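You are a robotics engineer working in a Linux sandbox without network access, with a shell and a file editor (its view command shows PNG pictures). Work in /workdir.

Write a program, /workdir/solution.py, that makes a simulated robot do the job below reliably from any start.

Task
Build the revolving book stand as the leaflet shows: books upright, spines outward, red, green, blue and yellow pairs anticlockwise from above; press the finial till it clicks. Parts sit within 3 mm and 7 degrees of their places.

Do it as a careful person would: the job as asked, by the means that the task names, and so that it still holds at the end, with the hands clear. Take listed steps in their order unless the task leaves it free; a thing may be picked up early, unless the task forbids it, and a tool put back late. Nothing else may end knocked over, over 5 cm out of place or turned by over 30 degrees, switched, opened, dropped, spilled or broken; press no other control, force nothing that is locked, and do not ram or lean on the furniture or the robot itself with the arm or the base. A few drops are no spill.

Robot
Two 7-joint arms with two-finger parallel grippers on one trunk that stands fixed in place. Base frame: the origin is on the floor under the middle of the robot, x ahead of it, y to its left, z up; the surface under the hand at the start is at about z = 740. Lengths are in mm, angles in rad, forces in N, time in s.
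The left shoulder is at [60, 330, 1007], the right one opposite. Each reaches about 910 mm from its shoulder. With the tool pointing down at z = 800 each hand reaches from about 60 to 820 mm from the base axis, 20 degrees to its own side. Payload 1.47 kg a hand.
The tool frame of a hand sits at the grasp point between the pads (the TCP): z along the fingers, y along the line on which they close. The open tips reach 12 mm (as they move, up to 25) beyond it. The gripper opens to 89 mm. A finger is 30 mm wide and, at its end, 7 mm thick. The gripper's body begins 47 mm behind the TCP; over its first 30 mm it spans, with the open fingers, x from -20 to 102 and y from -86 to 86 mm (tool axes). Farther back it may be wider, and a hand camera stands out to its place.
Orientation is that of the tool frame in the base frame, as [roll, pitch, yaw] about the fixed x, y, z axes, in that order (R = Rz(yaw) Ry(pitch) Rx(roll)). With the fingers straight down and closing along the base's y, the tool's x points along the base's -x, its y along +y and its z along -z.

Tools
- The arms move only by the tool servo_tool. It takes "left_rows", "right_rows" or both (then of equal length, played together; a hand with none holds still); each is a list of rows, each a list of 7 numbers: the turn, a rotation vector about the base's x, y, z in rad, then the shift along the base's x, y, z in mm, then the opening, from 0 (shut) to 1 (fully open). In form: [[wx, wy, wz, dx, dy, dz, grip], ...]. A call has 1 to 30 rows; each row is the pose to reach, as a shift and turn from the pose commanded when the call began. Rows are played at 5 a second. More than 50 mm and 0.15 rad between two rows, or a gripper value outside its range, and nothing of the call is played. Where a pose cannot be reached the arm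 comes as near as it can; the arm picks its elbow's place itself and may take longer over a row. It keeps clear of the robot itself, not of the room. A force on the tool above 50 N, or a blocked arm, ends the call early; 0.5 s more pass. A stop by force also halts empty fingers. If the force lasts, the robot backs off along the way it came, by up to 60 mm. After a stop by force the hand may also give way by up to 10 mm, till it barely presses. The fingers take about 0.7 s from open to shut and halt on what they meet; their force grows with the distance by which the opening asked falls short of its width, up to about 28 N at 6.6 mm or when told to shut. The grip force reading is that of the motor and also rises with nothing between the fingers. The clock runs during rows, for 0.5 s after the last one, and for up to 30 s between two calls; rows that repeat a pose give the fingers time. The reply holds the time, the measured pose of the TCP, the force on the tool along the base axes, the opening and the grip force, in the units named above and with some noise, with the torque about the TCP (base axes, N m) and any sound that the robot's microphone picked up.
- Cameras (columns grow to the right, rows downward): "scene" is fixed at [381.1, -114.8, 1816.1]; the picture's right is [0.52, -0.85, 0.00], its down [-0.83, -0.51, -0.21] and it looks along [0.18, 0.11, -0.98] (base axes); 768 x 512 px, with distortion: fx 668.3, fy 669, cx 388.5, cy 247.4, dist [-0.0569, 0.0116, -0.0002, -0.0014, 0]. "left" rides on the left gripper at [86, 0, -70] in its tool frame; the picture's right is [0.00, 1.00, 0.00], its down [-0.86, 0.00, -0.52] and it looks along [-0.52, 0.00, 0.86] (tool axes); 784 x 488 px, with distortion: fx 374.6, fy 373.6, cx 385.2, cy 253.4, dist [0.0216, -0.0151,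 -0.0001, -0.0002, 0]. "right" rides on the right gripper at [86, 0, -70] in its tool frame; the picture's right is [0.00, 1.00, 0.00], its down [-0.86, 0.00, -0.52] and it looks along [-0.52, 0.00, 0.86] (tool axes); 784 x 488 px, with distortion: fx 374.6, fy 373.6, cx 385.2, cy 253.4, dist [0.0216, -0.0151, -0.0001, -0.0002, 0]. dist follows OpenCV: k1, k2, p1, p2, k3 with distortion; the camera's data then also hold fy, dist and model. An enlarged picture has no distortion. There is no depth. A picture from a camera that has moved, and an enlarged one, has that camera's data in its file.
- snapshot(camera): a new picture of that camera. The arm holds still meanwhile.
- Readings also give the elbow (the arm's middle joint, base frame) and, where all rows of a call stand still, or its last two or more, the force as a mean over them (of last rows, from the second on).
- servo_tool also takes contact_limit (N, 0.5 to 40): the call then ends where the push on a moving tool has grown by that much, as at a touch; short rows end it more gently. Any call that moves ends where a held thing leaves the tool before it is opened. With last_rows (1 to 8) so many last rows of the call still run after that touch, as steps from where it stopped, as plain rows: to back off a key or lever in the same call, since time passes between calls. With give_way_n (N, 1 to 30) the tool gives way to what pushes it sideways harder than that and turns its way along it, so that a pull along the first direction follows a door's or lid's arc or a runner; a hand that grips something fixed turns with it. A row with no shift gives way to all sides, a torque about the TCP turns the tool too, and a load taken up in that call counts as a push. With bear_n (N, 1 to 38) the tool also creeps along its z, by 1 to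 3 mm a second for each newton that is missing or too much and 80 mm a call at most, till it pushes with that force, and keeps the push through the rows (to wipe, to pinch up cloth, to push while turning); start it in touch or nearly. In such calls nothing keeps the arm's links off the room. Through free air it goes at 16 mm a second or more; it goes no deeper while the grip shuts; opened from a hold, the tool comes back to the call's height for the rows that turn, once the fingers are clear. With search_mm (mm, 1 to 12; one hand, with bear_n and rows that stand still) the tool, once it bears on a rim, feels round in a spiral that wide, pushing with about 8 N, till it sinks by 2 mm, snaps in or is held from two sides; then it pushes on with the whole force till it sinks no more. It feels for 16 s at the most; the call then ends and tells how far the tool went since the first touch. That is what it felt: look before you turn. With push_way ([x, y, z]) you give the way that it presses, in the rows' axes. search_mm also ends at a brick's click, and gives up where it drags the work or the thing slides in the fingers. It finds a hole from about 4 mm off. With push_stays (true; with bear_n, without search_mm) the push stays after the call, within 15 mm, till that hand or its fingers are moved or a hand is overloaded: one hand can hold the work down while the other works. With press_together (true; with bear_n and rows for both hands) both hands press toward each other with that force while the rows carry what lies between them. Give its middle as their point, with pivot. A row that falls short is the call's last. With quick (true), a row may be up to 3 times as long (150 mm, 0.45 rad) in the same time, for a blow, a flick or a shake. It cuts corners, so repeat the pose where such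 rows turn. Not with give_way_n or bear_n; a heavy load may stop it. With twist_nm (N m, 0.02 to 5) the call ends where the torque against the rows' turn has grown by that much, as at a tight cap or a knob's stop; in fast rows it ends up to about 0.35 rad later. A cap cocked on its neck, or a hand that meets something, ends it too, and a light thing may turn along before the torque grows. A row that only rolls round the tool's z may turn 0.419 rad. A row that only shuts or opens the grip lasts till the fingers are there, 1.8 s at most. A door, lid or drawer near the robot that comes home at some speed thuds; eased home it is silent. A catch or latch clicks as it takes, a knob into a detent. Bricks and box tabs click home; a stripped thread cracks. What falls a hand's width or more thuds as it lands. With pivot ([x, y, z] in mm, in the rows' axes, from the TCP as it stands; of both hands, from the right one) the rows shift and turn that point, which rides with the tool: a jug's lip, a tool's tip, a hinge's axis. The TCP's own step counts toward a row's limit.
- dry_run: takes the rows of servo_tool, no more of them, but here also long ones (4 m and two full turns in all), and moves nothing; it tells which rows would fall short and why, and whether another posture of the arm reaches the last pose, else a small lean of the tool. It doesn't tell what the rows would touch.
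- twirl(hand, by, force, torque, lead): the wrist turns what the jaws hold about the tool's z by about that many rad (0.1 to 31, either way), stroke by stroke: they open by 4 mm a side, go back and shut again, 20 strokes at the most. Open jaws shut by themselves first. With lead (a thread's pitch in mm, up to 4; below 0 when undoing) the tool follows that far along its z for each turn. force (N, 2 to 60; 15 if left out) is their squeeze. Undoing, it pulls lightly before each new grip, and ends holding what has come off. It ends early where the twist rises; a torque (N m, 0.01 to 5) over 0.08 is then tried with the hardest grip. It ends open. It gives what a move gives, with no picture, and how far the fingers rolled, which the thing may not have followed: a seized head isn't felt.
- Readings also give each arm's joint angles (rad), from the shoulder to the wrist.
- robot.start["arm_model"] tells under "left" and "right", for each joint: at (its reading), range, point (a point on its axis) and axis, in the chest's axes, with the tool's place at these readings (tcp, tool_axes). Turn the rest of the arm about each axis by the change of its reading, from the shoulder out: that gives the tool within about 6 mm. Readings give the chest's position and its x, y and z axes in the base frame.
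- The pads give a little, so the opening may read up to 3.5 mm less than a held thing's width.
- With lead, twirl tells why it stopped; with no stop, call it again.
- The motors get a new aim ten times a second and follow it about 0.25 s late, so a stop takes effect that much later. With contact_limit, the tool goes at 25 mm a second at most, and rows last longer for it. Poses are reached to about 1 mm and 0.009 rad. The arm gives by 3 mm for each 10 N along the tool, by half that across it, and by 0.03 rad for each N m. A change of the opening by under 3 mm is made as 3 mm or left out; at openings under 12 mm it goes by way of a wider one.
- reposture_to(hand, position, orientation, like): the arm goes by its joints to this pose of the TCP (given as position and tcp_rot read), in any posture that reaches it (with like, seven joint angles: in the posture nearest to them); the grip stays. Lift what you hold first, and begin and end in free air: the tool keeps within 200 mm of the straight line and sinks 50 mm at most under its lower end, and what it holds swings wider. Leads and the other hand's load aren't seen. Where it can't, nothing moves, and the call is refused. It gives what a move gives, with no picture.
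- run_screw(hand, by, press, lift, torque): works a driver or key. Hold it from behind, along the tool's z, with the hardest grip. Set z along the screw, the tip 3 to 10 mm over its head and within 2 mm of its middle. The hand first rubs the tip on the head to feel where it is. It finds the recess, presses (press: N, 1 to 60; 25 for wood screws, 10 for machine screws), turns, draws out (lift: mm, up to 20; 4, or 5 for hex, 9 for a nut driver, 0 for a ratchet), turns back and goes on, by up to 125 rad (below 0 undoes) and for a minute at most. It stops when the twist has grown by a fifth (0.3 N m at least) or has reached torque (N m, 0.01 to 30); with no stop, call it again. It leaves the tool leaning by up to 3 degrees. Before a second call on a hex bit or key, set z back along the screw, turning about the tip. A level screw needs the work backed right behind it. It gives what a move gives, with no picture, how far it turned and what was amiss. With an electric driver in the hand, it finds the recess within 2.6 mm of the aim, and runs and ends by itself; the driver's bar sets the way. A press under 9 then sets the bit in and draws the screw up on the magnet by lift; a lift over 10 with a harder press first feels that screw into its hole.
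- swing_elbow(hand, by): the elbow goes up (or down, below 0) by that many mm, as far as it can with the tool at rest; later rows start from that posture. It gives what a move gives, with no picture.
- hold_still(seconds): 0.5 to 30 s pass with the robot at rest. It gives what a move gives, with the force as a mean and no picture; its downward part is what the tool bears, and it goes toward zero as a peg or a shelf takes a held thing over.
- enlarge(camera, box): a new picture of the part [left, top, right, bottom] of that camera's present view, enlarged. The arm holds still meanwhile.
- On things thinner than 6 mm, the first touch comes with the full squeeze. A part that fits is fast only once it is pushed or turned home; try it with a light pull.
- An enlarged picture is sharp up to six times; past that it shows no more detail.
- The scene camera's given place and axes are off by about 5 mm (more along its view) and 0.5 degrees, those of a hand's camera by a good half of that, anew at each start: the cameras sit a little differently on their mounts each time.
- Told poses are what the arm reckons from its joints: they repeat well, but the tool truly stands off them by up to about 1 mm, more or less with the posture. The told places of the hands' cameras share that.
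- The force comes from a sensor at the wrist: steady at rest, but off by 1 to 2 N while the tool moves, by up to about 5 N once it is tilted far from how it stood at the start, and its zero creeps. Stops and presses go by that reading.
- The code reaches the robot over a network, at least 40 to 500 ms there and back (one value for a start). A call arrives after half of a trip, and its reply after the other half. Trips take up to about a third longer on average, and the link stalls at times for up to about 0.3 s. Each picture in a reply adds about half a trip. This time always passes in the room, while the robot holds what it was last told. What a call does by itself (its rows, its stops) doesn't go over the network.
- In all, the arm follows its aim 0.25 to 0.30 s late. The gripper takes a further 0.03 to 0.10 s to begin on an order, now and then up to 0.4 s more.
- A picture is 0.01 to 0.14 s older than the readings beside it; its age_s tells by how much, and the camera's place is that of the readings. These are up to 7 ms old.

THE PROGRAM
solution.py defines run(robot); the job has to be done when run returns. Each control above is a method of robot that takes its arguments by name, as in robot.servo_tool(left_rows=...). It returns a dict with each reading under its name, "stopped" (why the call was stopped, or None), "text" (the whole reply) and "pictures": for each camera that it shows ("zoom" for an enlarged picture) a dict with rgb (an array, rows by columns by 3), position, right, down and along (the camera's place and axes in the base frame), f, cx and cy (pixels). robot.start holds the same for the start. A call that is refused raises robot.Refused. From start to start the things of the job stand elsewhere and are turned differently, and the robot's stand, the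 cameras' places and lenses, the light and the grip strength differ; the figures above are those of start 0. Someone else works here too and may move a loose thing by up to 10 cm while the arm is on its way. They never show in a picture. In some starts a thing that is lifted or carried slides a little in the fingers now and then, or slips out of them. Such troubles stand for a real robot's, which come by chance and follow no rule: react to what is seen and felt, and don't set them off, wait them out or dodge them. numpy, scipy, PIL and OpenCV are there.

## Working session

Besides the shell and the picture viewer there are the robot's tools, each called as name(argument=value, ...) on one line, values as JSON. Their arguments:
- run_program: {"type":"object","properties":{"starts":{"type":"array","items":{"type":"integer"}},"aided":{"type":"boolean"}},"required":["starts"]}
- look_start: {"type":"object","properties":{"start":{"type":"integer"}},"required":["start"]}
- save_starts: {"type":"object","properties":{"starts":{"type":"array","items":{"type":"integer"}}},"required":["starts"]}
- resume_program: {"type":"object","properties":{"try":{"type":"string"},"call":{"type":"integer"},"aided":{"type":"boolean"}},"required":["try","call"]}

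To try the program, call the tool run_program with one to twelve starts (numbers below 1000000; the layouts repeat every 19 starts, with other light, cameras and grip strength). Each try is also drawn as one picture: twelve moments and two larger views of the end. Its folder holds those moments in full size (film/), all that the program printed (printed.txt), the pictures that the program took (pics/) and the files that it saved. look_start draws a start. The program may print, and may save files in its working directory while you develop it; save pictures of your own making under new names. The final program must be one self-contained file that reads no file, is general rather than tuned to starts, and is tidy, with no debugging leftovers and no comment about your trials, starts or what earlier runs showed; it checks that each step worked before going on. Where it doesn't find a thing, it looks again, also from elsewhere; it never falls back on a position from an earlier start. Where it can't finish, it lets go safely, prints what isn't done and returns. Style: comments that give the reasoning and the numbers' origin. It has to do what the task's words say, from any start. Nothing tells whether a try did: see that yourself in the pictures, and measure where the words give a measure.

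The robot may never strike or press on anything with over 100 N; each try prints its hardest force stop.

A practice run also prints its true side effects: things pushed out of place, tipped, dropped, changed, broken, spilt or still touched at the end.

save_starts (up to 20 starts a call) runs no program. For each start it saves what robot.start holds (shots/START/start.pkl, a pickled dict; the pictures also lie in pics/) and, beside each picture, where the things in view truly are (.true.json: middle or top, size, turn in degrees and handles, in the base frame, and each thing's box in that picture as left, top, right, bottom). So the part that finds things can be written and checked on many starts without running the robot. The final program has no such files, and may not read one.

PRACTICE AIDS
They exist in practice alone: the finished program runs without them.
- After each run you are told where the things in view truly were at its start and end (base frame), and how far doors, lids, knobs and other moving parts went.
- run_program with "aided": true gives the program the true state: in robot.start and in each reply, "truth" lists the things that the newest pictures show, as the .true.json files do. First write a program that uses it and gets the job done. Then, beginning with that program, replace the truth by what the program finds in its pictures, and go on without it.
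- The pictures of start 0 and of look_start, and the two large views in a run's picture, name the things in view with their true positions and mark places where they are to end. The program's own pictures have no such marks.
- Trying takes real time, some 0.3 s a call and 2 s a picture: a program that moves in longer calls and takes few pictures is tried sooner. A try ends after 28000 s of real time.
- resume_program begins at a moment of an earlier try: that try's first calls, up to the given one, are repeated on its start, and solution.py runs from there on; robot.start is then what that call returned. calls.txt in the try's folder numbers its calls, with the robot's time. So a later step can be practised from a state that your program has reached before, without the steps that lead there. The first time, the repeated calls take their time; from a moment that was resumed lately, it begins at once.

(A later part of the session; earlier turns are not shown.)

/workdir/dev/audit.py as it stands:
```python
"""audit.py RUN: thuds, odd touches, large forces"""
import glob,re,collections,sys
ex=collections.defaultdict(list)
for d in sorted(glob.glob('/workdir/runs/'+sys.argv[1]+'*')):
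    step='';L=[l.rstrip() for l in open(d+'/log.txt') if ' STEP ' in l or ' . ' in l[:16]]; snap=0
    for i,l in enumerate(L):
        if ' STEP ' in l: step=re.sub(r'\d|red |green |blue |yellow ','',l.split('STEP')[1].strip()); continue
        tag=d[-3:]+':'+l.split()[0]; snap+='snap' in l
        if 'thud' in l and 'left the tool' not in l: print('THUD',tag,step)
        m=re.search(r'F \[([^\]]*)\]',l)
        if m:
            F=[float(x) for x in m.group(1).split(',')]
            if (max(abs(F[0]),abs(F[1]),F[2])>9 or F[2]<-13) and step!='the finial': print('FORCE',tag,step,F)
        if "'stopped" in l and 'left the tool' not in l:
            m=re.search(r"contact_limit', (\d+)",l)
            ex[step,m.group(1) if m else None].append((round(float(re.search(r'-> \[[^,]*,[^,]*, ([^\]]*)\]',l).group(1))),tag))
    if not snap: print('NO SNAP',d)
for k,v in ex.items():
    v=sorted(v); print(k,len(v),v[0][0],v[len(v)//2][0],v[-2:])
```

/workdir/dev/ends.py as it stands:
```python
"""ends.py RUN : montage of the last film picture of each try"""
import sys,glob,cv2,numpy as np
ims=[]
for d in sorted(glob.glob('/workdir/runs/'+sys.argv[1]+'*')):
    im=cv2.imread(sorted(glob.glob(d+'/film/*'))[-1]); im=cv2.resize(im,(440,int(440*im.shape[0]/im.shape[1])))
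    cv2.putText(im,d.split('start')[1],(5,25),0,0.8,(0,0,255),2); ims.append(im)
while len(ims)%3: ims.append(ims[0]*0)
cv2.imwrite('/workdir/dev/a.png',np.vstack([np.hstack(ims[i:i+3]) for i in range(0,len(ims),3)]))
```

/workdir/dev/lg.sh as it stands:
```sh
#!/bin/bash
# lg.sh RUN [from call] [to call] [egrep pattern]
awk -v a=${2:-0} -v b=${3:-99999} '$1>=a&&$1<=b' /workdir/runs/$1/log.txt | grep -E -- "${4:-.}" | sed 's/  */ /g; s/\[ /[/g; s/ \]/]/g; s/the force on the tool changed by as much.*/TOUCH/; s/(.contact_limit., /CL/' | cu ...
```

```bash
cd /workdir; python3 dev/audit.py 065 2>&1 | grep -v "^("; python3 dev/ends.py 065; W=175 dev/lg.sh 065_start232 400 760 'STEP|PICK|PRINT|RESTOCK|LOWER|limit., 16' | head -60
```

```text
FORCE 229:339 partition  [-1.0, 2.9, 9.5]
FORCE 229:349 partition  [-1.9, 2.8, 9.9]
FORCE 229:358 partition  [-1.8, 3.4, 9.2]
FORCE 229:364 partition  [-2.4, 3.8, 10.7]
FORCE 229:370 partition  [-1.6, 1.6, 11.0]
402 674 LOWER post None [342.89 -74.67 771.73] 772.50
407 678 STEP post 4
418 687 PICK post [272.33 -45.37 744.52] yaw 46.67 lean [41.68 44.83] up [-0.97 -0. 0.25] bottom 740.00 grasp [271.08 -46.7 766.63] yaw -133.33 lean [36.53 39.13] w 13.40 room
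442 734 PRINT post 4, attempt 1: the right arm fell short of its aim
455 759 PRINT post 4, attempt 2: the right arm fell short of its aim
476 822 LOWER post None [337.82 23.37 766.71] 768.65
492 855 RESTOCK missing [] 3 post [338. 23. 767.] 46 up [0.97 0. -0.25]; yellow book [367. -343. 748.] 101; blue book [414. -462. 745.] -177; red book [507. -346. 745.] -176; 
503 865 PICK post [275.46 -46.41 744.78] yaw 42.13 lean [46.35 40.88] up [-0.98 -0. 0.22] bottom 740.00 grasp [274.17 -47.58 766.63] yaw -137.87 lean [40.04 35.58] w 13.40 roo
527 910 PRINT post 4, attempt 3: the right arm fell short of its aim
540 933 PRINT post 4, attempt 4: the right arm fell short of its aim
565 1000 LOWER post None [346.76 17.52 764.8] 766.26
583 1036 RESTOCK missing [] 3 post [347. 18. 765.] 42 up [0.97 -0. -0.22]; yellow book [367. -343. 748.] 101; blue book [414. -462. 745.] -177; red book [507. -346. 745.] -176
594 1046 PICK post [276.21 -45.42 744.72] yaw 41.84 lean [46.54 40.53] up [-0.97 -0. 0.23] bottom 740.00 grasp [274.89 -46.6 766.63] yaw -138.16 lean [40.26 35.35] w 13.40 roo
618 1091 PRINT post 4, attempt 5: the right arm fell short of its aim
631 1114 PRINT post 4, attempt 6: the right arm fell short of its aim
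652 1178 LOWER post None [346.74 18.16 764.74] 766.81
672 1221 RESTOCK missing [] 3 post [347. 18. 765.] 42 up [0.97 -0. -0.23]; yellow book [367. -342. 748.] 101; blue book [414. -462. 745.] -177; red book [507. -346. 745.] -176
683 1232 PICK post [278.35 -48.37 740.83] yaw 38.90 lean [49.63 37.93] up [-0.98 0. 0.2] bottom 735.91 grasp [277.02 -49.45 764.27] yaw -141.10 lean [42.46 33.] w 13.40 room 1
710 1279 LOWER post None [341.51 -205.8 771.49] 772.40
715 1284 STEP red book 1
724 1304 PICK red book [506.4 -346.1 748.] yaw -177.09 lean [0. -0.] up [0. -0. 1.] bottom 748.00 grasp [486.93 -347.09 824.92] yaw -177.09 lean [-0. 0.] w 24.00 room 15.00 co
742 1329 LOWER red book None [340.32 -148.1 780.51] 780.70
757 1355 STEP red book 2
```

View /workdir/dev/a.png

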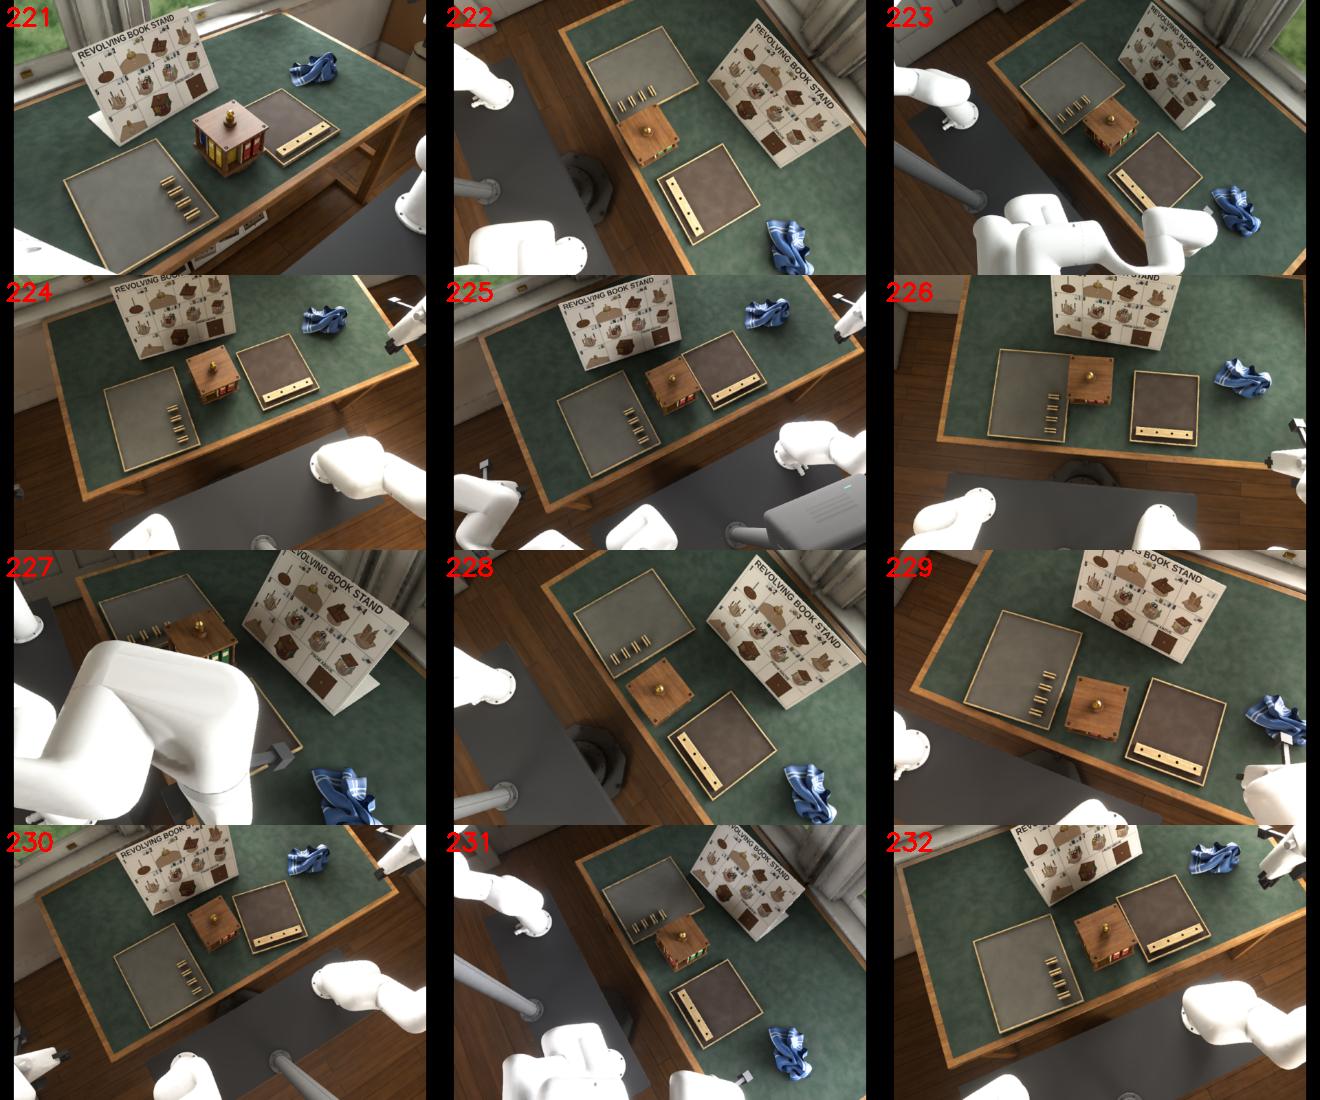

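```bash
cd /workdir && W=185 dev/lg.sh 065_start232 418 470 ' \. |DRY|PRINT|REFUSED' | sed 's/ F \[[^]]*\]//' | head -70; W=185 dev/lg.sh 065_start232 694 712 ' \. |DRY|PRINT|REFUSED' | sed 's/ F \[[^]]*\]//'
```

```text
418 687 DRY 5 [0.8 -0.7 0. -13. -12.8 -82.9 0.3] every row is in reach
419 690 . r ser 4 [0. 0. 96.4] -> [284.0, -34.3, 946.5] o 22.90 j357 [0.52 0.2 -0.06 1.04] 
420 694 . r ser 9 [-13. -12.7 0.4] -> [271.1, -46.4, 946.4] o 22.90 j357 [-0.56 -2.26 1.94 0.32] 
421 696 . r swi 1 [0 0 0] -> [271.3, -46.7, 947.0] o 22.90 j357 [-0.15 -2.53 2.47 0.13] 
422 700 . r ser 20 [0. -0.1 -98.6] CL5) -> [271.7, -46.5, 847.2] o 22.90 j357 [-0.34 -2.84 2.84 0.59] 
423 703 . r ser 8 [0. 0. -39.5] CL5) -> [271.5, -46.9, 807.9] o 22.90 j357 [-0.34 -2.9 3. 0.79] 
424 707 . r ser 9 [0. 0. -41.7] CL5) -> [271.2, -46.7, 766.4] o 22.90 j357 [-1.93 -3.05 2.55 1.09] 
425 708 . r ser 1 [0. 0. 0.] -> [271.5, -46.8, 766.4] o 13.10 j357 [-1.93 -3.05 2.55 1.09] 
427 710 . r ser 2 [0. 0. 4.] -> [271.5, -46.6, 770.5] o 13.10 j357 [-1.89 -3.04 2.55 1.07] 
428 711 . r ser 2 [0. 0. 8.] -> [271.6, -46.4, 778.6] o 13.10 j357 [-1.79 -3.01 2.55 1.03] 
429 713 . r ser 3 [0. 0. 16.] -> [271.3, -47.2, 794.0] o 13.10 j357 [-1.59 -2.97 2.53 0.96] 
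430 713 DRY 10 [-1.9 -1.3 1.7 49.6 -167.5 69.9 0.] every row is in reach
431 715 . r ser 5 [0. 0. 154.2] -> [271.1, -46.7, 949.4] o 13.10 j357 [-0.72 -2.16 1.74 0.43] 
432 716 . r swi 1 [0 0 0] -> [271.6, -46.5, 948.6] o 13.10 j357 [-0.08 -2.59 2.56 0.11] 
433 723 . r ser 20 [41.3 -139.6 53.6] -> [312.5, -186.3, 1002.7] o 13.10 j357 [-0.62 -1.09 -1.53 1.78] 
434 724 . r ser 5 [8.3 -27.9 10.8] -> [321.3, -214.5, 1013.1] o 13.10 j357 [-0.56 -1.3 -2.2 1.7] 
435 726 . r swi 1 [0 0 0] -> [321.0, -214.0, 1013.6] o 13.10 j357 [-0.2 -0.41 -2.84 0.78] 
436 728 . r ser 2 [-0.1 0. -38.] -> [321.4, -214.4, 975.0] o 13.10 j357 [-0.63 -1.08 -2.46 1.04] 
439 730 . r ser 5 [-5.9 -5.9 -83.9] -> [320.4, -214.1, 962.7] o 13.10 j357 [-0.81 -1.4 -2.32 1.5] 
440 732 . r swi 1 [0 0 0] -> [320.8, -214.5, 963.2] o 13.10 j357 [-0.81 -1.4 -2.33 1.5] 
441 733 . r ser 7 [-5.4 -6.1 -71.5] CL8) -> [320.8, -214.5, 960.7] o 13.10 j357 [-0.83 -1.41 -2.33 1.5] 
442 734 . r swi 1 [0 0 0] -> [320.7, -214.5, 960.7] o 13.10 j357 [-0.83 -1.41 -2.33 1.5] 
442 734 PRINT post 4, attempt 1: the right arm fell short of its aim
443 735 . r ser 3 [0. 0. 52.6] -> [320.8, -214.9, 1013.5] o 13.10 j357 [-0.57 -1.17 -2.29 1.41] 
444 738 . r ser 6 [13.5 6. 41.4] -> [334.0, -209.2, 1054.3] o 13.10 j357 [-0.76 -0.66 -2.36 1.75] 
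445 740 . r swi 1 [0 0 0] -> [334.5, -208.9, 1053.5] o 13.10 j357 [-0.19 -0.11 -3. 1.43] 
446 742 . r rep 1 [0 0 0] -> [334.3, -208.3, 1054.6] o 13.10 j357 [-0.34 -0.21 -2.88 1.45] 
447 747 . r ser 20 [-58.8 155.2 -101.] -> [275.6, -53.3, 953.8] o 13.10 j357 [0.51 2.31 -1.94 0.11] 
448 748 . r ser 2 [-2.9 7.7 -5.1] -> [272.6, -45.4, 948.9] o 13.10 j357 [0.83 2.62 -1.98 0.11] 
449 750 . r swi 1 [0 0 0] -> [272.4, -45.7, 948.7] o 13.10 j357 [0.5 3.03 -2.65 0.06] 
450 754 . r ser 20 [-0. 0. -98.] CL6) -> [273.0, -45.2, 878.7] o 13.10 j357 [1.04 3.06 -2.38 0.35] 
451 755 . r ser 12 [-0. 0. -58.8] CL6) -> [273.0, -45.3, 878.8] o 13.10 j357 [1.04 3.06 -2.38 0.35] 
452 756 . r ser 2 [-0. 0. -2.] -> [273.0, -45.3, 878.8] o 13.10 j357 [1.04 3.06 -2.38 0.35] 
453 757 . r swi 1 [0 0 0] -> [273.0, -45.3, 878.8] o 13.10 j357 [1.04 3.06 -2.38 0.35] 
454 758 . r ser 9 [-0.4 -0.3 -88.9] CL8) -> [273.0, -45.3, 878.8] o 13.10 j357 [1.04 3.06 -2.38 0.35] 
455 759 . r swi 1 [0 0 0] -> [273.0, -45.3, 878.8] o 13.10 j357 [1.04 3.06 -2.38 0.35] 
455 759 PRINT post 4, attempt 2: the right arm fell short of its aim
456 760 . r ser 3 [0. 0. 69.9] -> [273.2, -45.6, 948.4] o 13.10 j357 [0.73 2.75 -2.2 0.09] 
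457 763 . r ser 8 [-33.3 -44.5 106.] -> [239.4, -90.4, 1054.2] o 13.10 j357 [-0.86 3.01 -2.87 -1.35] 
458 764 . r swi 1 [0 0 0] -> [239.5, -90.5, 1054.1] o 13.10 j357 [-0.86 3.01 -2.87 -1.35] 
459 764 REFUSED reposture_to it found no way there; nothing moved
460 769 . r ser 20 [66.7 81.8 -5.] -> [306.0, -8.3, 1049.5] o 13.10 j357 [-0.92 2.81 -2.1 -0.93] 
461 774 . r ser 20 [63.8 80. 46.7] -> [370.0, 71.4, 1095.8] o 13.10 j357 [-0.65 2.7 -1.4 -0.46] 
462 779 . r ser 20 [38. 59.9 87.4] -> [408.3, 131.6, 1184.1] o 13.10 j357 [-0.22 2.85 -0.93 0.02] 
463 783 . r ser 20 [-0.9 32.2 105.8] -> [407.0, 163.6, 1289.4] o 13.10 j357 [-0.31 2.87 -0.4 0.46] 
464 786 . r ser 10 [-16. 5. 51.8] -> [391.1, 168.4, 1341.0] o 13.10 j357 [-0.34 2.81 -0.09 0.67] 
465 791 . r ser 20 [-110.4 32.5 -38.8] -> [280.9, 200.9, 1301.5] o 13.10 j357 [-0.3 1.83 -0.03 0.87] 
466 796 . r ser 20 [-43.1 -57.7 -160.] -> [238.1, 143.4, 1142.3] o 13.10 j357 [-0.26 0.79 0.07 1.09] 
467 800 . r ser 16 [80.4 -128.5 -83.3] -> [318.4, 14.8, 1058.8] o 12.80 j357 [-0.15 -0.03 0.13 1.31] 
468 802 . r ser 4 [-78.6 -104.6 -4.1] -> [238.9, -89.9, 1054.3] o 12.80 j357 [-0.13 -0.08 0.2 1.42] 
469 805 . r ser 9 [32.9 44.2 -106.] -> [272.4, -45.4, 948.6] o 12.80 j357 [-0.61 -2.24 1.89 0.35] 
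470 807 . r swi 1 [0 0 0] -> [272.4, -44.8, 948.8] o 12.80 j357 [-0.04 -2.64 2.64 0.11] 
694 1256 . r ser 3 [0. 0. 16.1] -> [277.1, -49.6, 792.6] o 13.10 j357 [0.41 -2.67 3.05 0.86] 
695 1256 DRY 10 [-2. -1.2 1.8 43.8 -165.3 74.9 0.] every row is in reach
696 1258 . r ser 5 [0. 0. 156.7] -> [276.5, -49.8, 948.7] o 13.10 j357 [0.21 -2.4 2.6 0.09] 
697 1259 . r swi 1 [0 0 0] -> [276.7, -49.8, 948.8] o 13.10 j357 [0.21 -2.4 2.6 0.09] 
698 1264 . r ser 20 [36.6 -137.7 55.2] -> [313.7, -186.8, 1004.3] o 13.10 j357 [0.73 -2.84 0.29 -0.93] 
699 1266 . r ser 5 [7.3 -27.6 11.1] -> [321.2, -214.9, 1014.8] o 13.10 j357 [0.13 -2.71 -0.49 -0.67] 
700 1268 . r swi 1 [0 0 0] -> [321.2, -215.0, 1015.4] o 13.10 j357 [0.06 -3.05 -0.07 -0.62] 
701 1269 . r ser 2 [0. 0. -37.9] -> [321.3, -214.7, 977.5] o 13.10 j357 [0.07 -2.93 -0.22 -0.52] 
704 1272 . r ser 5 [-9.1 -6.5 -84.7] -> [311.2, -221.2, 892.3] o 13.10 j357 [-0.04 -2.77 -0.51 -0.25] 
707 1274 . r ser 2 [7.5 6.7 -14.7] -> [319.5, -214.9, 877.8] o 13.10 j357 [-0.05 -2.75 -0.52 -0.16] 
708 1275 . r ser 1 [0. 0.3 0.] -> [319.9, -214.2, 877.8] o 13.10 j357 [-0.05 -2.75 -0.52 -0.15] 
709 1277 . r ser 5 [0. 0. -6.8] CL4) -> [319.7, -214.2, 871.5] o 13.10 j357 [-0.07 -2.75 -0.52 -0.12] 
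710 1279 . r ser 7 [0. 0. -8.5] CL4) -> [320.2, -214.3, 866.0] o 13.10 j357 [-0.09 -2.75 -0.52 -0.09] {'stopped': "stopped in row 7 (right hand): TOUCH
711 1280 . r ser 1 [0. 0. 0.] -> [319.7, -214.3, 865.7] o 22.90 j357 [-0.09 -2.75 -0.52 -0.09] 
712 1282 . r ser 3 [0. 0. 84.8] -> [318.8, -214.5, 951.0] o 22.90 j357 [0.09 -2.72 -0.5 -0.47] 
```

```bash
cd /workdir && wc -l src/*.py && cat src/40_job.py
```

```text
   129 src/10_base.py
   251 src/12_shapes.py
   227 src/14_view.py
   339 src/16_find.py
   302 src/20_hand.py
   159 src/25_grasp.py
   628 src/30_bench.py
   529 src/40_job.py
  2564 total
# ---------------------------------------------------------------------------------------------
# The leaflet's steps.
# ---------------------------------------------------------------------------------------------

ATTEMPTS = 12


def next_offset(misses, offset, pushed, pitch):
    """Where to aim after a miss. A tapered lead-in pushes the load toward its hole, so such a push
    is followed, twice at most. Else the aims spread outward evenly, as a sunflower's seeds lie."""
    if 0.5 < norm(pushed[:2]) < 2 and misses % 3:
        return offset + 1.5 * at_height(pushed, 0)
    return pitch * np.sqrt(misses) * turn_z(2.4 * misses)[:, 0]


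def leanings(thing):
    """A part's pose and, for a partition, the two that the play in its slot allows."""
    leans = (0, -0.07, 0.07) if thing.shape is PARTITION else (0,)
    return [nudged(thing.pose, [0, 0, 0, lean, 0, 0], UP * SLOT_DEPTH / 2) for lean in leans]


class Job(Bench):
    """Each step starts from what is seen to be there, so it can be repeated after a mishap."""

    def __init__(self, robot):
        super().__init__(robot)
        self.flaws = {}
        # A picture with nothing usable in it may only fail deep in the arithmetic.
        self.troubles = Trouble, robot.Refused, ValueError, IndexError, cv2.error

    def steps(self):
        left, right = self.left, self.right
        # Side 2 faces the robot, as the red pair faces the reader in the leaflet.
        books = [(f"{cover} book {number + 1}", cover, seat)
                 for side, cover in enumerate(PAIRS) for number, seat in enumerate(BOOK_SEATS[(side + 2) % 4])]
        return [("looking the kit over", left, self.look_over),
                ("the foot", left, self.site_foot),
                ("the bearing ring", left, self.fit_ring),
                ("the lower deck", left, self.fit_lower_deck),
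                ("setting up the right camera", right, self.set_up_right),
                *[(f"partition {side + 1}", left, partial(self.fit_partition, side)) for side in range(4)],
                *[(f"post {number}", right, partial(self.fit_post, number)) for number in range(1, 5)],
                *[(book[0], right, partial(self.fit_book, *book)) for book in books],
                ("checking the posts", right, self.check_posts),
                *[(f"checking {book[0]}", right, partial(self.fit_book, *book)) for book in reversed(books)],
                *[(f"checking partition {side + 1}", left, partial(self.right_partition, side)) for side in range(4)],
                ("the top deck", left, self.fit_top_deck),
                ("the finial", left, self.fit_finial)]

    def work(self, steps):
        for done, step in enumerate(steps):
            if not self.attempt(*step):
                print("Not done:", ", ".join(name for name, _, _ in steps[done:]))
                break
        for flaw in self.flaws.values():
            print("Not right:", flaw)
        for hand in (self.left, self.right):
            for action in (self.free, self.let_go, self.park):
                try:
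                    action(hand)
                except self.troubles as trouble:
                    print(f"clearing the {hand.side} hand: {trouble}")

    def attempt(self, name, hand, step):
        """Does a step; after any trouble it frees the hand, looks afresh and tries again."""
        self.hints, self.tried, self.doubted = [], [], []
        place = None
        for attempt in range(ATTEMPTS):
            idle = None
            try:
                if attempt and self.table:
                    self.recover(hand, place, attempt)
                elif self.site is not None:
                    self.slide_back(self.working)
                self.use(hand)
                idle = hand.aim
                step()
                return True
            except self.troubles as trouble:
                print(f"{name}, attempt {attempt + 1}: {trouble}")
                self.tried += [self.trying] if self.trying else []
                self.trying = None
                if not attempt or idle not in (None, hand.aim):
                    place = self.working.pose.p
        return False

    def recover(self, hand, place, attempt):
        """Looks where the trouble arose, and over ever more of the table while a part is missing."""
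        self.free(self.working)
        self.use(hand)
        self.look_round(hand, place, attempt)
        for looker in (hand, self.left if hand is self.right else self.right):
            if self.lacks(hand):
                self.survey(looker, attempt)

    def free(self, hand):
        """Puts a load back where it came from. After a slip the fingers may have shut on the spindle."""
        if hand.thing:
            self.set_down(hand, hand.thing.home)
        elif hand.opening > hand.asked_opening + 3:
            hand.set_opening(hand.opening + 9)

    def let_go(self, hand):
        """The last resort: lowers a load where it is until it rests."""
        if hand.thing:
            hand.lower(TABLE)
            hand.release()

    def wanted(self, shape, cover=None, ease=lambda thing: 0):
        """A loose part of a kind: one that has fallen beside the stand, where it may be in the way,
        or else the easiest."""
        found = self.loose_ones(shape, cover)
        if not found:
            raise Trouble(f"no {Thing(shape, None, cover)} is in sight")
        return max(found, key=lambda thing: (norm((thing.middle - self.spindle)[:2]) < 150, ease(thing)))

    def arrived(self, shape, goal, cover=None, within=(3, 3, 4)):
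        """A loose part that is at its place already, as when it slipped on the last stretch."""
        self.hints.append(Thing(shape, goal))
        return next((thing for thing in self.loose_ones(shape, cover) if thing.pose.R[2, 2] > 0.995
                     and (abs(goal.inverse()(thing.pose.p)) < within).all()), None)

    def leave(self, hand, goal):
        """Lets go, and looks whether the part sits within 3 mm of its place. It may lean in its socket,
        or stand on the socket's rim, which takes two views to tell."""
        thing = hand.thing
        hand.release()
        hand.rise(CROSSING + 30 * (thing.shape is TOP_DECK))
        thing.pose = goal
        views = [hand.look(thing.cloud)]
        hand.go(hand.beside(hand.aim, 45))
        views.append(hand.look(thing.cloud))
        fits = [self.fit(thing, views, 0.5, 0.5, 0.015, 0.015, guess) for guess in leanings(thing)]
        fits.append(self.fit(thing, views, 1.5, 0.5, 0.015, 0.015, goal.shifted(UP * SLOT_DEPTH)))
        fit = max(fits, key=lambda fit: fit.support)
        thing.pose = fit.pose
        if fit.support < FAINT or norm(fit.pose.p - goal.p) > 3:
            raise Trouble(f"the {thing} does not sit in its place")

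    def build_in(self, thing, seat=None):
        self.loose.remove(thing)
        self.built.append(thing)
        thing.seat = seat

    def take_out(self, shape, seat):
        """Counts the part at a seat, if there is one, as loose again."""
        for thing in self.built_at(shape, seat):
            self.built.remove(thing)
            self.loose.append(thing)
            return thing

    def look_over(self):
        for hand in (self.right, self.left):
            if not self.overviews[hand.side]:
                self.survey(hand)
        self.loose = [thing for thing in self.loose if thing.shape in PARTS_OF["right"]]
        deck = spot_lower_deck(self.overviews["left"], self.table)
        self.calibrate_on(self.left, deck)
        self.loose.append(deck)
        self.review(self.left)

    def set_up_right(self):
        self.calibrate_on(self.right, self.deck)
        self.loose = [thing for thing in self.loose if thing.shape in PARTS_OF["left"]]
        # A part that has been overlooked could be knocked over on the way to its neighbour.
        for attempt in range(3):
            self.survey(self.right, attempt)
            if not self.lacks(self.right):
                break

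    # ----- Parts that go over the spindle -----

    def site_foot(self):
        """The foot stays where it is if both arms reach all round it, nothing tall is near and it
        does not hem the finial in; else it goes to the nearest bare spot where that holds."""
        foot = self.wanted(FOOT)
        places, bare = self.spots(foot)
        places = np.vstack([foot.pose.p, places[bare > 76]])
        lack = self.awkwardness(places, foot)
        for finial in self.loose_ones(FINIAL):
            if not self.rate_grasps(self.left, any_grasps(finial), self.obstacles(finial), 3):
                lack += np.maximum(115 - distances(places, finial.middle[None]), 0)
        best = np.argmin(lack + 0.02 * distances(places, places[:1]) + 5 * (np.arange(len(places)) > 0))
        if best:
            self.move_foot(foot, places[best])

    def move_foot(self, foot, place):
        """The heavy foot is lifted only 16 mm above what is in its way. The ring may ride on it."""
        hand, start = self.fetcher(self.left, foot), foot.pose.p
        self.take(hand, foot)
        points = self.obstacles(foot)
        level = self.highest(points[distances(points, np.linspace(foot.pose.p, place)) < 90]) + 16
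        self.set_down(hand, upright(place, foot.pose.yaw), min(level, CROSSING))
        for ring in self.loose_ones(RING):
            if norm(ring.pose.p - start) < 30:
                ring.pose = ring.pose.shifted(place - start)
        if self.fit(foot, [hand.look(foot.cloud)], 3, 2, 0, 0, upright(place)).support < SEEN:
            raise self.lost(foot)

    def see_foot(self, hand, yaw, aside):
        """Finds the spindle, with the load held so far aside as not to hide the foot."""
        foot = self.wanted(FOOT)
        hand.travel(hand.beside(hand.holding_at(upright(at_height(self.spindle, CROSSING), yaw)), aside))
        fit = self.fit(foot, [hand.look(foot.cloud)], 2.5, 0, 0, 0, upright(self.spindle))
        if fit.support < SEEN:
            self.loose.remove(foot)
            raise Trouble("the foot is not where it was")
        foot.pose = fit.pose

    def thread(self, hand, yaw, z):
        """Lowers the load over the spindle, whose tip is a lead-in of 2 mm, to the height z."""
        thing, offset = hand.thing, np.zeros(3)
        hand.travel(hand.holding_at(upright(at_height(self.spindle, SPINDLE_TOP + 18), yaw)))
        for count in range(12):
            if count % 3 == 0:
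                self.see_load(hand)
                if thing.shape is FINIAL:
                    self.see_deck(hand)
            hand.settle(upright(at_height(self.spindle + offset, SPINDLE_TOP + 2.5), yaw))
            before = thing.pose.p
            if self.put(hand, z, 5):
                return
            offset = next_offset(count + 1, offset, thing.pose.p - before, 1.0)
            hand.go(hand.aim.shifted(UP * (SPINDLE_TOP + 8 - thing.pose.p[2])), speed=60)
        raise Trouble(f"the {thing} does not go down the spindle")

    def fit_ring(self):
        self.site_foot()
        hand, height = self.left, TABLE + FOOT_HEIGHT
        if not self.arrived(RING, upright(at_height(self.spindle, height)), within=6):
            ring = self.wanted(RING)
            self.take(hand, ring)
            self.see_foot(hand, ring.pose.yaw, 0)
            # The spindle nears the palm 68 mm down; from there the ring slides the rest by itself.
            self.thread(hand, ring.pose.yaw, SPINDLE_TOP - 66)
            self.leave(hand, upright(at_height(self.spindle, height)))

    def fit_lower_deck(self):
        hand, foot, deck = self.left, self.wanted(FOOT), self.wanted(LOWER_DECK)
        if not self.arrived(LOWER_DECK, upright(at_height(self.spindle, DECK_SEAT))):
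            self.fit_ring()
            # The stand would cover, or bar the gripper from, a finial that lies close by.
            finial = self.wanted(FINIAL)
            if norm((finial.middle - self.spindle)[:2]) < 175:
                self.take(hand, finial, any_grasps)
                self.set_aside(hand)
            self.take(hand, deck)
            self.see_foot(hand, 0.0, 175)
            self.thread(hand, 0.0, DECK_SEAT)
            self.leave(hand, upright(at_height(self.spindle, DECK_SEAT)))
        self.deck = deck
        self.loose = [thing for thing in self.loose if thing.shape not in (FOOT, RING, LOWER_DECK)]
        self.built = [foot, Thing(RING, foot.pose.shifted(UP * FOOT_HEIGHT)), deck]

    def fit_top_deck(self):
        hand, top = self.left, self.wanted(TOP_DECK)
        if not self.arrived(TOP_DECK, upright(at_height(self.spindle, TOP_SEAT), self.deck.pose.yaw)):
            # The top deck will hide the stand, so this hand measures it beforehand.
            hand.travel(tool_pose(at_height(self.spindle, 980), hand.bearing(self.spindle)), opening=FULL_OPENING)
            self.see_deck(hand)
            self.take(hand, top)
            yaw = top.pose.yaw + wrap(self.deck.pose.yaw - top.pose.yaw, PI / 2)
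            self.thread(hand, yaw, TOP_SEAT)
            self.leave(hand, upright(at_height(self.spindle, TOP_SEAT), yaw))
        for thing in self.built:
            thing.seat = top.pose.inverse() @ thing.pose
        self.build_in(top)
        self.deck = top

    def fit_finial(self):
        hand, goal = self.left, upright(at_height(self.spindle, FINIAL_SEAT))
        if any(finial.top < SPINDLE_TOP + 8 for finial in self.loose_ones(FINIAL)) or not self.see_finial(hand, goal):
            self.take(hand, self.wanted(FINIAL))
            hand.clicked = False
            # A tilted hand clears the top deck only across the middle of a side.
            yaws = self.deck.pose.yaw - heading_of(hand.holding_at(goal)) + np.arange(4) * PI / 2
            self.thread(hand, self.easiest(hand, [upright(goal.p + UP * 20, yaw) for yaw in yaws]).yaw, SPINDLE_TOP - 7)
            hand.release(50)
            if not self.see_finial(hand, goal):
                raise Trouble("the finial is not on the spindle")
        self.press_finial(hand)
        if not (hand.clicked and self.see_finial(hand, goal)):
            raise Trouble("the finial has not clicked home")

    def see_finial(self, hand, goal):
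        """Goes above the spindle; True if the finial stands on it."""
        hand.rise(SPINDLE_TOP + 45)
        hand.travel(tool_pose(at_height(goal.p, SPINDLE_TOP + 70), hand.bearing(goal.p)), opening=50)
        return best_fit(FINIAL, goal, [hand.look(goal(FINIAL.cloud))], np.array([1, 1, 2, 0.02, 0.02, 0])).support > 0.6

    def press_finial(self, hand):
        """Presses with the shut fingertips, about 4 N harder at each step, until the click is heard.
        The arm bends sideways under the push, so it is steered not to drag the stand along."""
        hand.set_opening(0)
        above, idle = hand.aim, hand.force
        hand.feel(above.shifted(-UP * 18), 25, 4)
        hand.feel(above.shifted(-UP * 32), 7, 4)
        for _ in range(16):
            push = hand.force - idle
            if hand.clicked or push[2] > 37:
                break
            hand.play(hand.leg(hand.aim, hand.aim.shifted(at_height(0.15 * push, -2)), 4))
        hand.go(above, speed=60)

    # ----- Parts that stand on the lower deck -----

    def easiest(self, hand, goals):
        """Of like goals the one with room for the hand, the camera outward and the wrist at ease."""
        points, rated = self.obstacles(hand.thing), []
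        for goal in goals:
            tool, outward = hand.holding_at(goal), at_height(goal.p - self.spindle, 0)
            rated.append((min(hand.room(points, tool, hand.grasp.opening), 10) - 0.3 * hand.strain(tool)
                          - tool.R[2, 2] * tool.R[:, 0] @ outward / (norm(outward) + 1), tool))
        return hand.best_of(rated, 5) @ hand.held

    def carry(self, hand, goal):
        """Brings the load above its place on the deck. It goes low and round the stand, on the side
        away from the table's edge, so as not to be carried over the work."""
        end = hand.lifted(hand.holding_at(goal), POST_TIPS + 12)
        start, goal = (complex(*(pose.p - self.spindle)[:2]) for pose in (hand.aim, end))
        if abs(start) < 160 or max(hand.aim.R[2, 2], end.R[2, 2]) > -0.99:
            return hand.travel(end)
        loose = [thing.cloud for thing in self.others(hand.thing, *self.built)]
        hand.rise(self.highest(np.vstack([UP * (TRAY + 70), *loose])) + 14)
        first, last = np.angle(start), np.angle(goal)
        if abs(last - first) > 3.4 and abs(last) > 2.4:
            last = first + wrap(last - first)
        # The way meets and leaves a circle of 160 mm round the spindle along its tangents.
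        last = np.clip(first, last - 0.9, last + 0.9)
        first += np.clip(last - first, *np.arccos(160 / abs(start)) * np.array([-1, 1]))
        via = [at_height(self.spindle + 160 * turn_z(angle)[:, 0], hand.aim.p[2])
               for angle in np.linspace(first, last, 8)]
        high = Pose(at_height(via[-1], max(end.p[2], hand.aim.p[2])), end.R)
        hand.go(high, via)
        hand.ease()
        hand.go(end)

    def filled(self, shape, seat):
        """Whether a socket holds its part, be it only by a lucky slip."""
        thing = self.arrived(shape, self.deck.pose @ seat)
        if thing:
            self.build_in(thing, seat)
        return bool(self.built_at(shape, seat))

    def plug(self, hand, thing, seat):
        """Sets a partition or post into its 9 mm deep socket. Sliding it about would only turn the
        deck along, so after a miss it is lifted and tried again a little to one side."""
        turns, within = (16, 0.6) if thing.shape is POST else (2, 0.35)
        self.take(hand, thing)
        seat = self.deck.pose.inverse() @ self.easiest(
            hand, [self.deck.pose @ seat @ upright([0, 0, 0], 2 * PI * k / turns) for k in range(turns)])
        self.carry(hand, self.deck.pose @ seat)
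        self.see_load(hand)
        self.see_deck(hand)
        offset, pitch = np.zeros(3), 0.33 if hand.aim.R[2, 2] < -0.99 else 0.8
        for count in range(24):
            if count % 3 == 0:
                hand.go(hand.holding_at(self.deck.pose @ seat.shifted(at_height(0.1 * seat.p, 26))), speed=120)
                self.see_load(hand)
                self.see_deck(hand)
            goal = self.deck.pose @ seat
            hand.settle(goal.shifted(UP * 11 + offset), within)
            before = thing.pose.p
            if self.put(hand, goal.p[2], 7 if count else 4):
                self.leave(hand, goal)
                return self.build_in(thing, seat)
            offset = next_offset(count + 1, offset, thing.pose.p - before, pitch)
            hand.go(hand.aim.shifted(UP * (goal.p[2] + 12 - thing.pose.p[2])))
        raise Trouble(f"the {thing} does not go into the deck")

    def fit_partition(self, side):
        if not self.filled(PARTITION, PARTITION_SEATS[side]):
            self.plug(self.left, self.wanted(PARTITION), PARTITION_SEATS[side])

    def right_partition(self, side):
        """A partition has so much play in its slot that a jolt can leave its top 6 mm off, and its
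        middle nearly 3. The fingers, closed almost onto it, set it up again. It may rock over to
        either side once more, so each try aims a little further against the lean."""
        hand, name = self.left, f"partition {side + 1}"
        thing = [thing for thing in self.built if thing.shape is PARTITION][side]
        heading, beyond = min((0, PI), key=lambda heading: hand.strain(top_grasp(thing, heading))), 0
        for _ in range(9):
            hand.travel(hand.lifted(top_grasp(thing, heading)), opening=26)
            view = self.see_deck(hand)
            fit = max((self.fit(thing, [view], 0.4, 0.3, 0.008, 0.01, guess) for guess in leanings(thing)),
                      key=lambda fit: fit.support)
            off = (thing.pose.inverse() @ fit.pose)(PARTITION.size * UP)[1]
            if fit.support > SEEN and abs(off) < 2:
                return
            beyond -= 0.7 * np.sign(off)
            # The tips stay 3 mm above the books.
            if hand.feel(top_grasp(thing, heading, higher=19).shifted(beyond * thing.pose.R[:, 1]), 25, 4):
                raise Trouble(f"the fingers met something on their way to {name}")
            hand.set_opening(6.5)
            hand.set_opening(26)
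        self.flaws[name] = f"{name} was not seen to stand upright"

    def fit_post(self, number):
        """Beyond the spindle there is no room for a tilted hand. So upright posts go into the far holes
        and a fallen one into a near hole, whose own post moves on if need be."""
        seats = sorted(POST_SEATS, key=lambda seat: norm(self.deck.pose(seat.p) - SHOULDER["right"]))
        empty = [seat for seat in seats if not self.filled(POST, seat)]
        if len(seats) - len(empty) < number:
            post = self.wanted(POST, ease=lambda post: post.stands)
            if post.top < DECK_SEAT + PLATE and empty[0] in seats[2:]:
                self.plug(self.right, self.take_out(POST, seats[0]), empty[-1])
                empty = seats[:1]
            self.plug(self.right, post, empty[-1 if post.stands else 0])

    def refit_posts(self):
        for number in range(1, 5):
            self.fit_post(number)

    def check_posts(self):
        self.look_round(self.right, self.spindle)
        self.refit_posts()

    def fit_book(self, name, cover, seat):
        """Brings a book to its seat; if one is there already, sees that it has not been disturbed."""
        hand = self.right
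        if self.loose_ones(POST):
            self.refit_posts()
        self.take_out(BOOK, seat)
        book = self.arrived(BOOK, self.deck.pose @ seat @ Pose([12, 0, 0]), cover, (20, 5, 4))
        if not book or book.pose.angle_to(self.deck.pose @ seat) > 0.25:
            book = self.wanted(BOOK, cover, lambda book: max(
                [-99] + [worth for worth, _ in self.rate_grasps(hand, book_grasps(book), self.obstacles(book))]))
            self.take(hand, book)
            self.shelve(hand, seat @ Pose([BOOK_OUT, 0, 0]))
        off = self.push_book(hand, book, seat)
        for _ in range(3):
            # A little less than the task allows, for what the pictures may be off.
            if norm(off.p) > 2.3 or abs(off.yaw) > np.radians(5):
                self.draw_book(hand, book, seat)
                off = self.push_book(hand, book, seat)
        self.flaws.pop(name, None)
        if norm(off.p) > 3 or abs(off.yaw) > np.radians(7):
            self.flaws[name] = f"{name} stands {norm(off.p):.1f} mm and {abs(np.degrees(off.yaw)):.0f} degrees off"
        self.build_in(book, seat @ off)

    def shelve(self, hand, seat):
        """Stands the book in the hand on the deck. It comes down leaning 2 degrees outward, onto the
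        deck's edge, so that it settles inward when let go and cannot rock off."""
        self.hints.append(Thing(BOOK, self.deck.pose @ seat))
        seat = nudged(seat, [0, 0, 0, 0, 0.035, 0], BOOK.middle)
        self.carry(hand, self.deck.pose @ seat)
        self.see_load(hand)
        self.see_deck(hand)
        hand.settle(self.deck.pose @ seat.shifted(UP * 92), 1.0)
        if hand.feel(hand.holding_at(self.deck.pose @ seat.shifted(UP * 16)), 25, 4):
            raise Trouble(f"the {hand.thing} met something on its way down")
        self.see_load(hand)
        self.see_deck(hand)
        goal = self.deck.pose @ seat
        for _ in range(4):
            hand.settle(goal.shifted(UP * 5))
            hand.lower(goal.p[2], 3)
            # A book that has sagged in the fingers meanwhile leans the wrong way.
            self.see_load(hand)
            if hand.thing.pose.p[2] < goal.p[2] + 3 and hand.thing.pose.angle_to(goal) < 0.035:
                hand.release(30)
                return hand.go(hand.aim.shifted(goal.R[:, 0] * 8 + UP * 22), speed=60)
        raise Trouble(f"the {hand.thing} does not go down onto the deck")

    def see_book(self, hand, book, seat):
        """How a book on the deck stands against its seat."""
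        was = self.deck.pose.inverse() @ book.pose
        view = self.see_deck(hand)
        guess = self.deck.pose @ upright(at_height(was.p, PLATE), was.yaw)
        fit = self.fit(book, [view], 1.2, 0.2, 0.004, 0.03, guess)
        if fit.support < 0.75:
            # Half of its edges run lengthwise, and fit however deep the book stands.
            guesses = [self.deck.pose @ seat @ Pose([out, 0, 0]) for out in range(0, 31, 5)]
            fit = max(fit, *(self.fit(book, [view], 3, 0.2, 0.004, 0.06, guess) for guess in guesses),
                      key=lambda fit: fit.support)
        if fit.support < SEEN:
            raise Trouble(f"the {book} does not stand on the deck")
        book.pose = fit.pose
        if spine_evidence(book, [view], self.others(book)) < -0.4:
            book.pose = book.pose @ BOOK_REVERSED
            raise Trouble(f"the {book} stands with its spine inward")
        if label_is_low(book, [view], self.others(book)):
            book.turn_by([PI, 0, 0])
            raise Trouble(f"the {book} stands on its head")
        return (self.deck.pose @ seat).inverse() @ book.pose

    def draw_book(self, hand, book, seat):
        """Draws a book that stands awry 20 mm out again, with the shut fingertips on its top."""
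        goal = self.deck.pose @ seat
        tips = goal @ tool_pose([-6, 0, BOOK.size[2] + tip_reach(0)], 0.0)
        hand.go(hand.lifted(tips, POST_TIPS), opening=0)
        if hand.feel(tips.shifted(UP * 4), 25, 4):
            raise Trouble(f"the fingers met something on their way to the {book}")
        hand.feel(tips.shifted(-UP * 4), 4, 1.5)
        hand.go(hand.aim.shifted(-UP), speed=5)    # 3 N, by the arm's give
        hand.feel(hand.aim.shifted(goal.R[:, 0] * 20), 10, 6)
        book.pose = book.pose.shifted(at_height(hand.pose.p - tips.p, 0))

    def push_book(self, hand, book, seat):
        """Pushes a book home by its spine, 14 mm above the deck so that it cannot tip. The sides
        of the two fingertips, a little apart, keep it square. Returns how it then stands."""
        opening = 12.0
        tips = tool_pose([25, 0, 14], 0.0, -0.14) @ Pose([15, 0, -tip_reach(opening)])
        hand.travel(hand.lifted(self.deck.pose @ seat @ tips), opening=opening)
        off = self.see_book(hand, book, seat)
        for _ in range(4):
            if off.p[0] < 1.5:
                break
            # The spine follows about half of the tips' sideways travel. A book that needs much
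            # steering is pushed halfway, and looked at again.
            goal, aside = self.deck.pose @ seat, off([25, 0, 0])[1]
            out = 12 if off.p[0] > 17 and (abs(aside) > 0.9 or abs(off.yaw) > 0.017) else 0.5
            start = goal @ Pose([off.p[0] + 4, aside, 0]) @ tips
            hand.go(hand.lifted(start, POST_TIPS))
            if hand.feel(start, 25, 5):
                raise Trouble(f"the fingers met something on their way to the {book}")
            hand.feel(goal @ Pose([out, aside - np.clip(1.8 * aside, -4, 4), 0]) @ tips, 15, 6)
            book.pose = goal @ Pose([goal.inverse()((hand.pose @ tips.inverse()).p)[0], 0, 0])
            hand.go(hand.aim.shifted(goal.R[:, 0] * 8), speed=60)
            hand.rise()
            off = self.see_book(hand, book, seat)
        if off.p[0] > 3:
            raise Trouble(f"the {book} does not go home")
        return off


def run(robot):
    job = Job(robot)
    job.work(job.steps())
```

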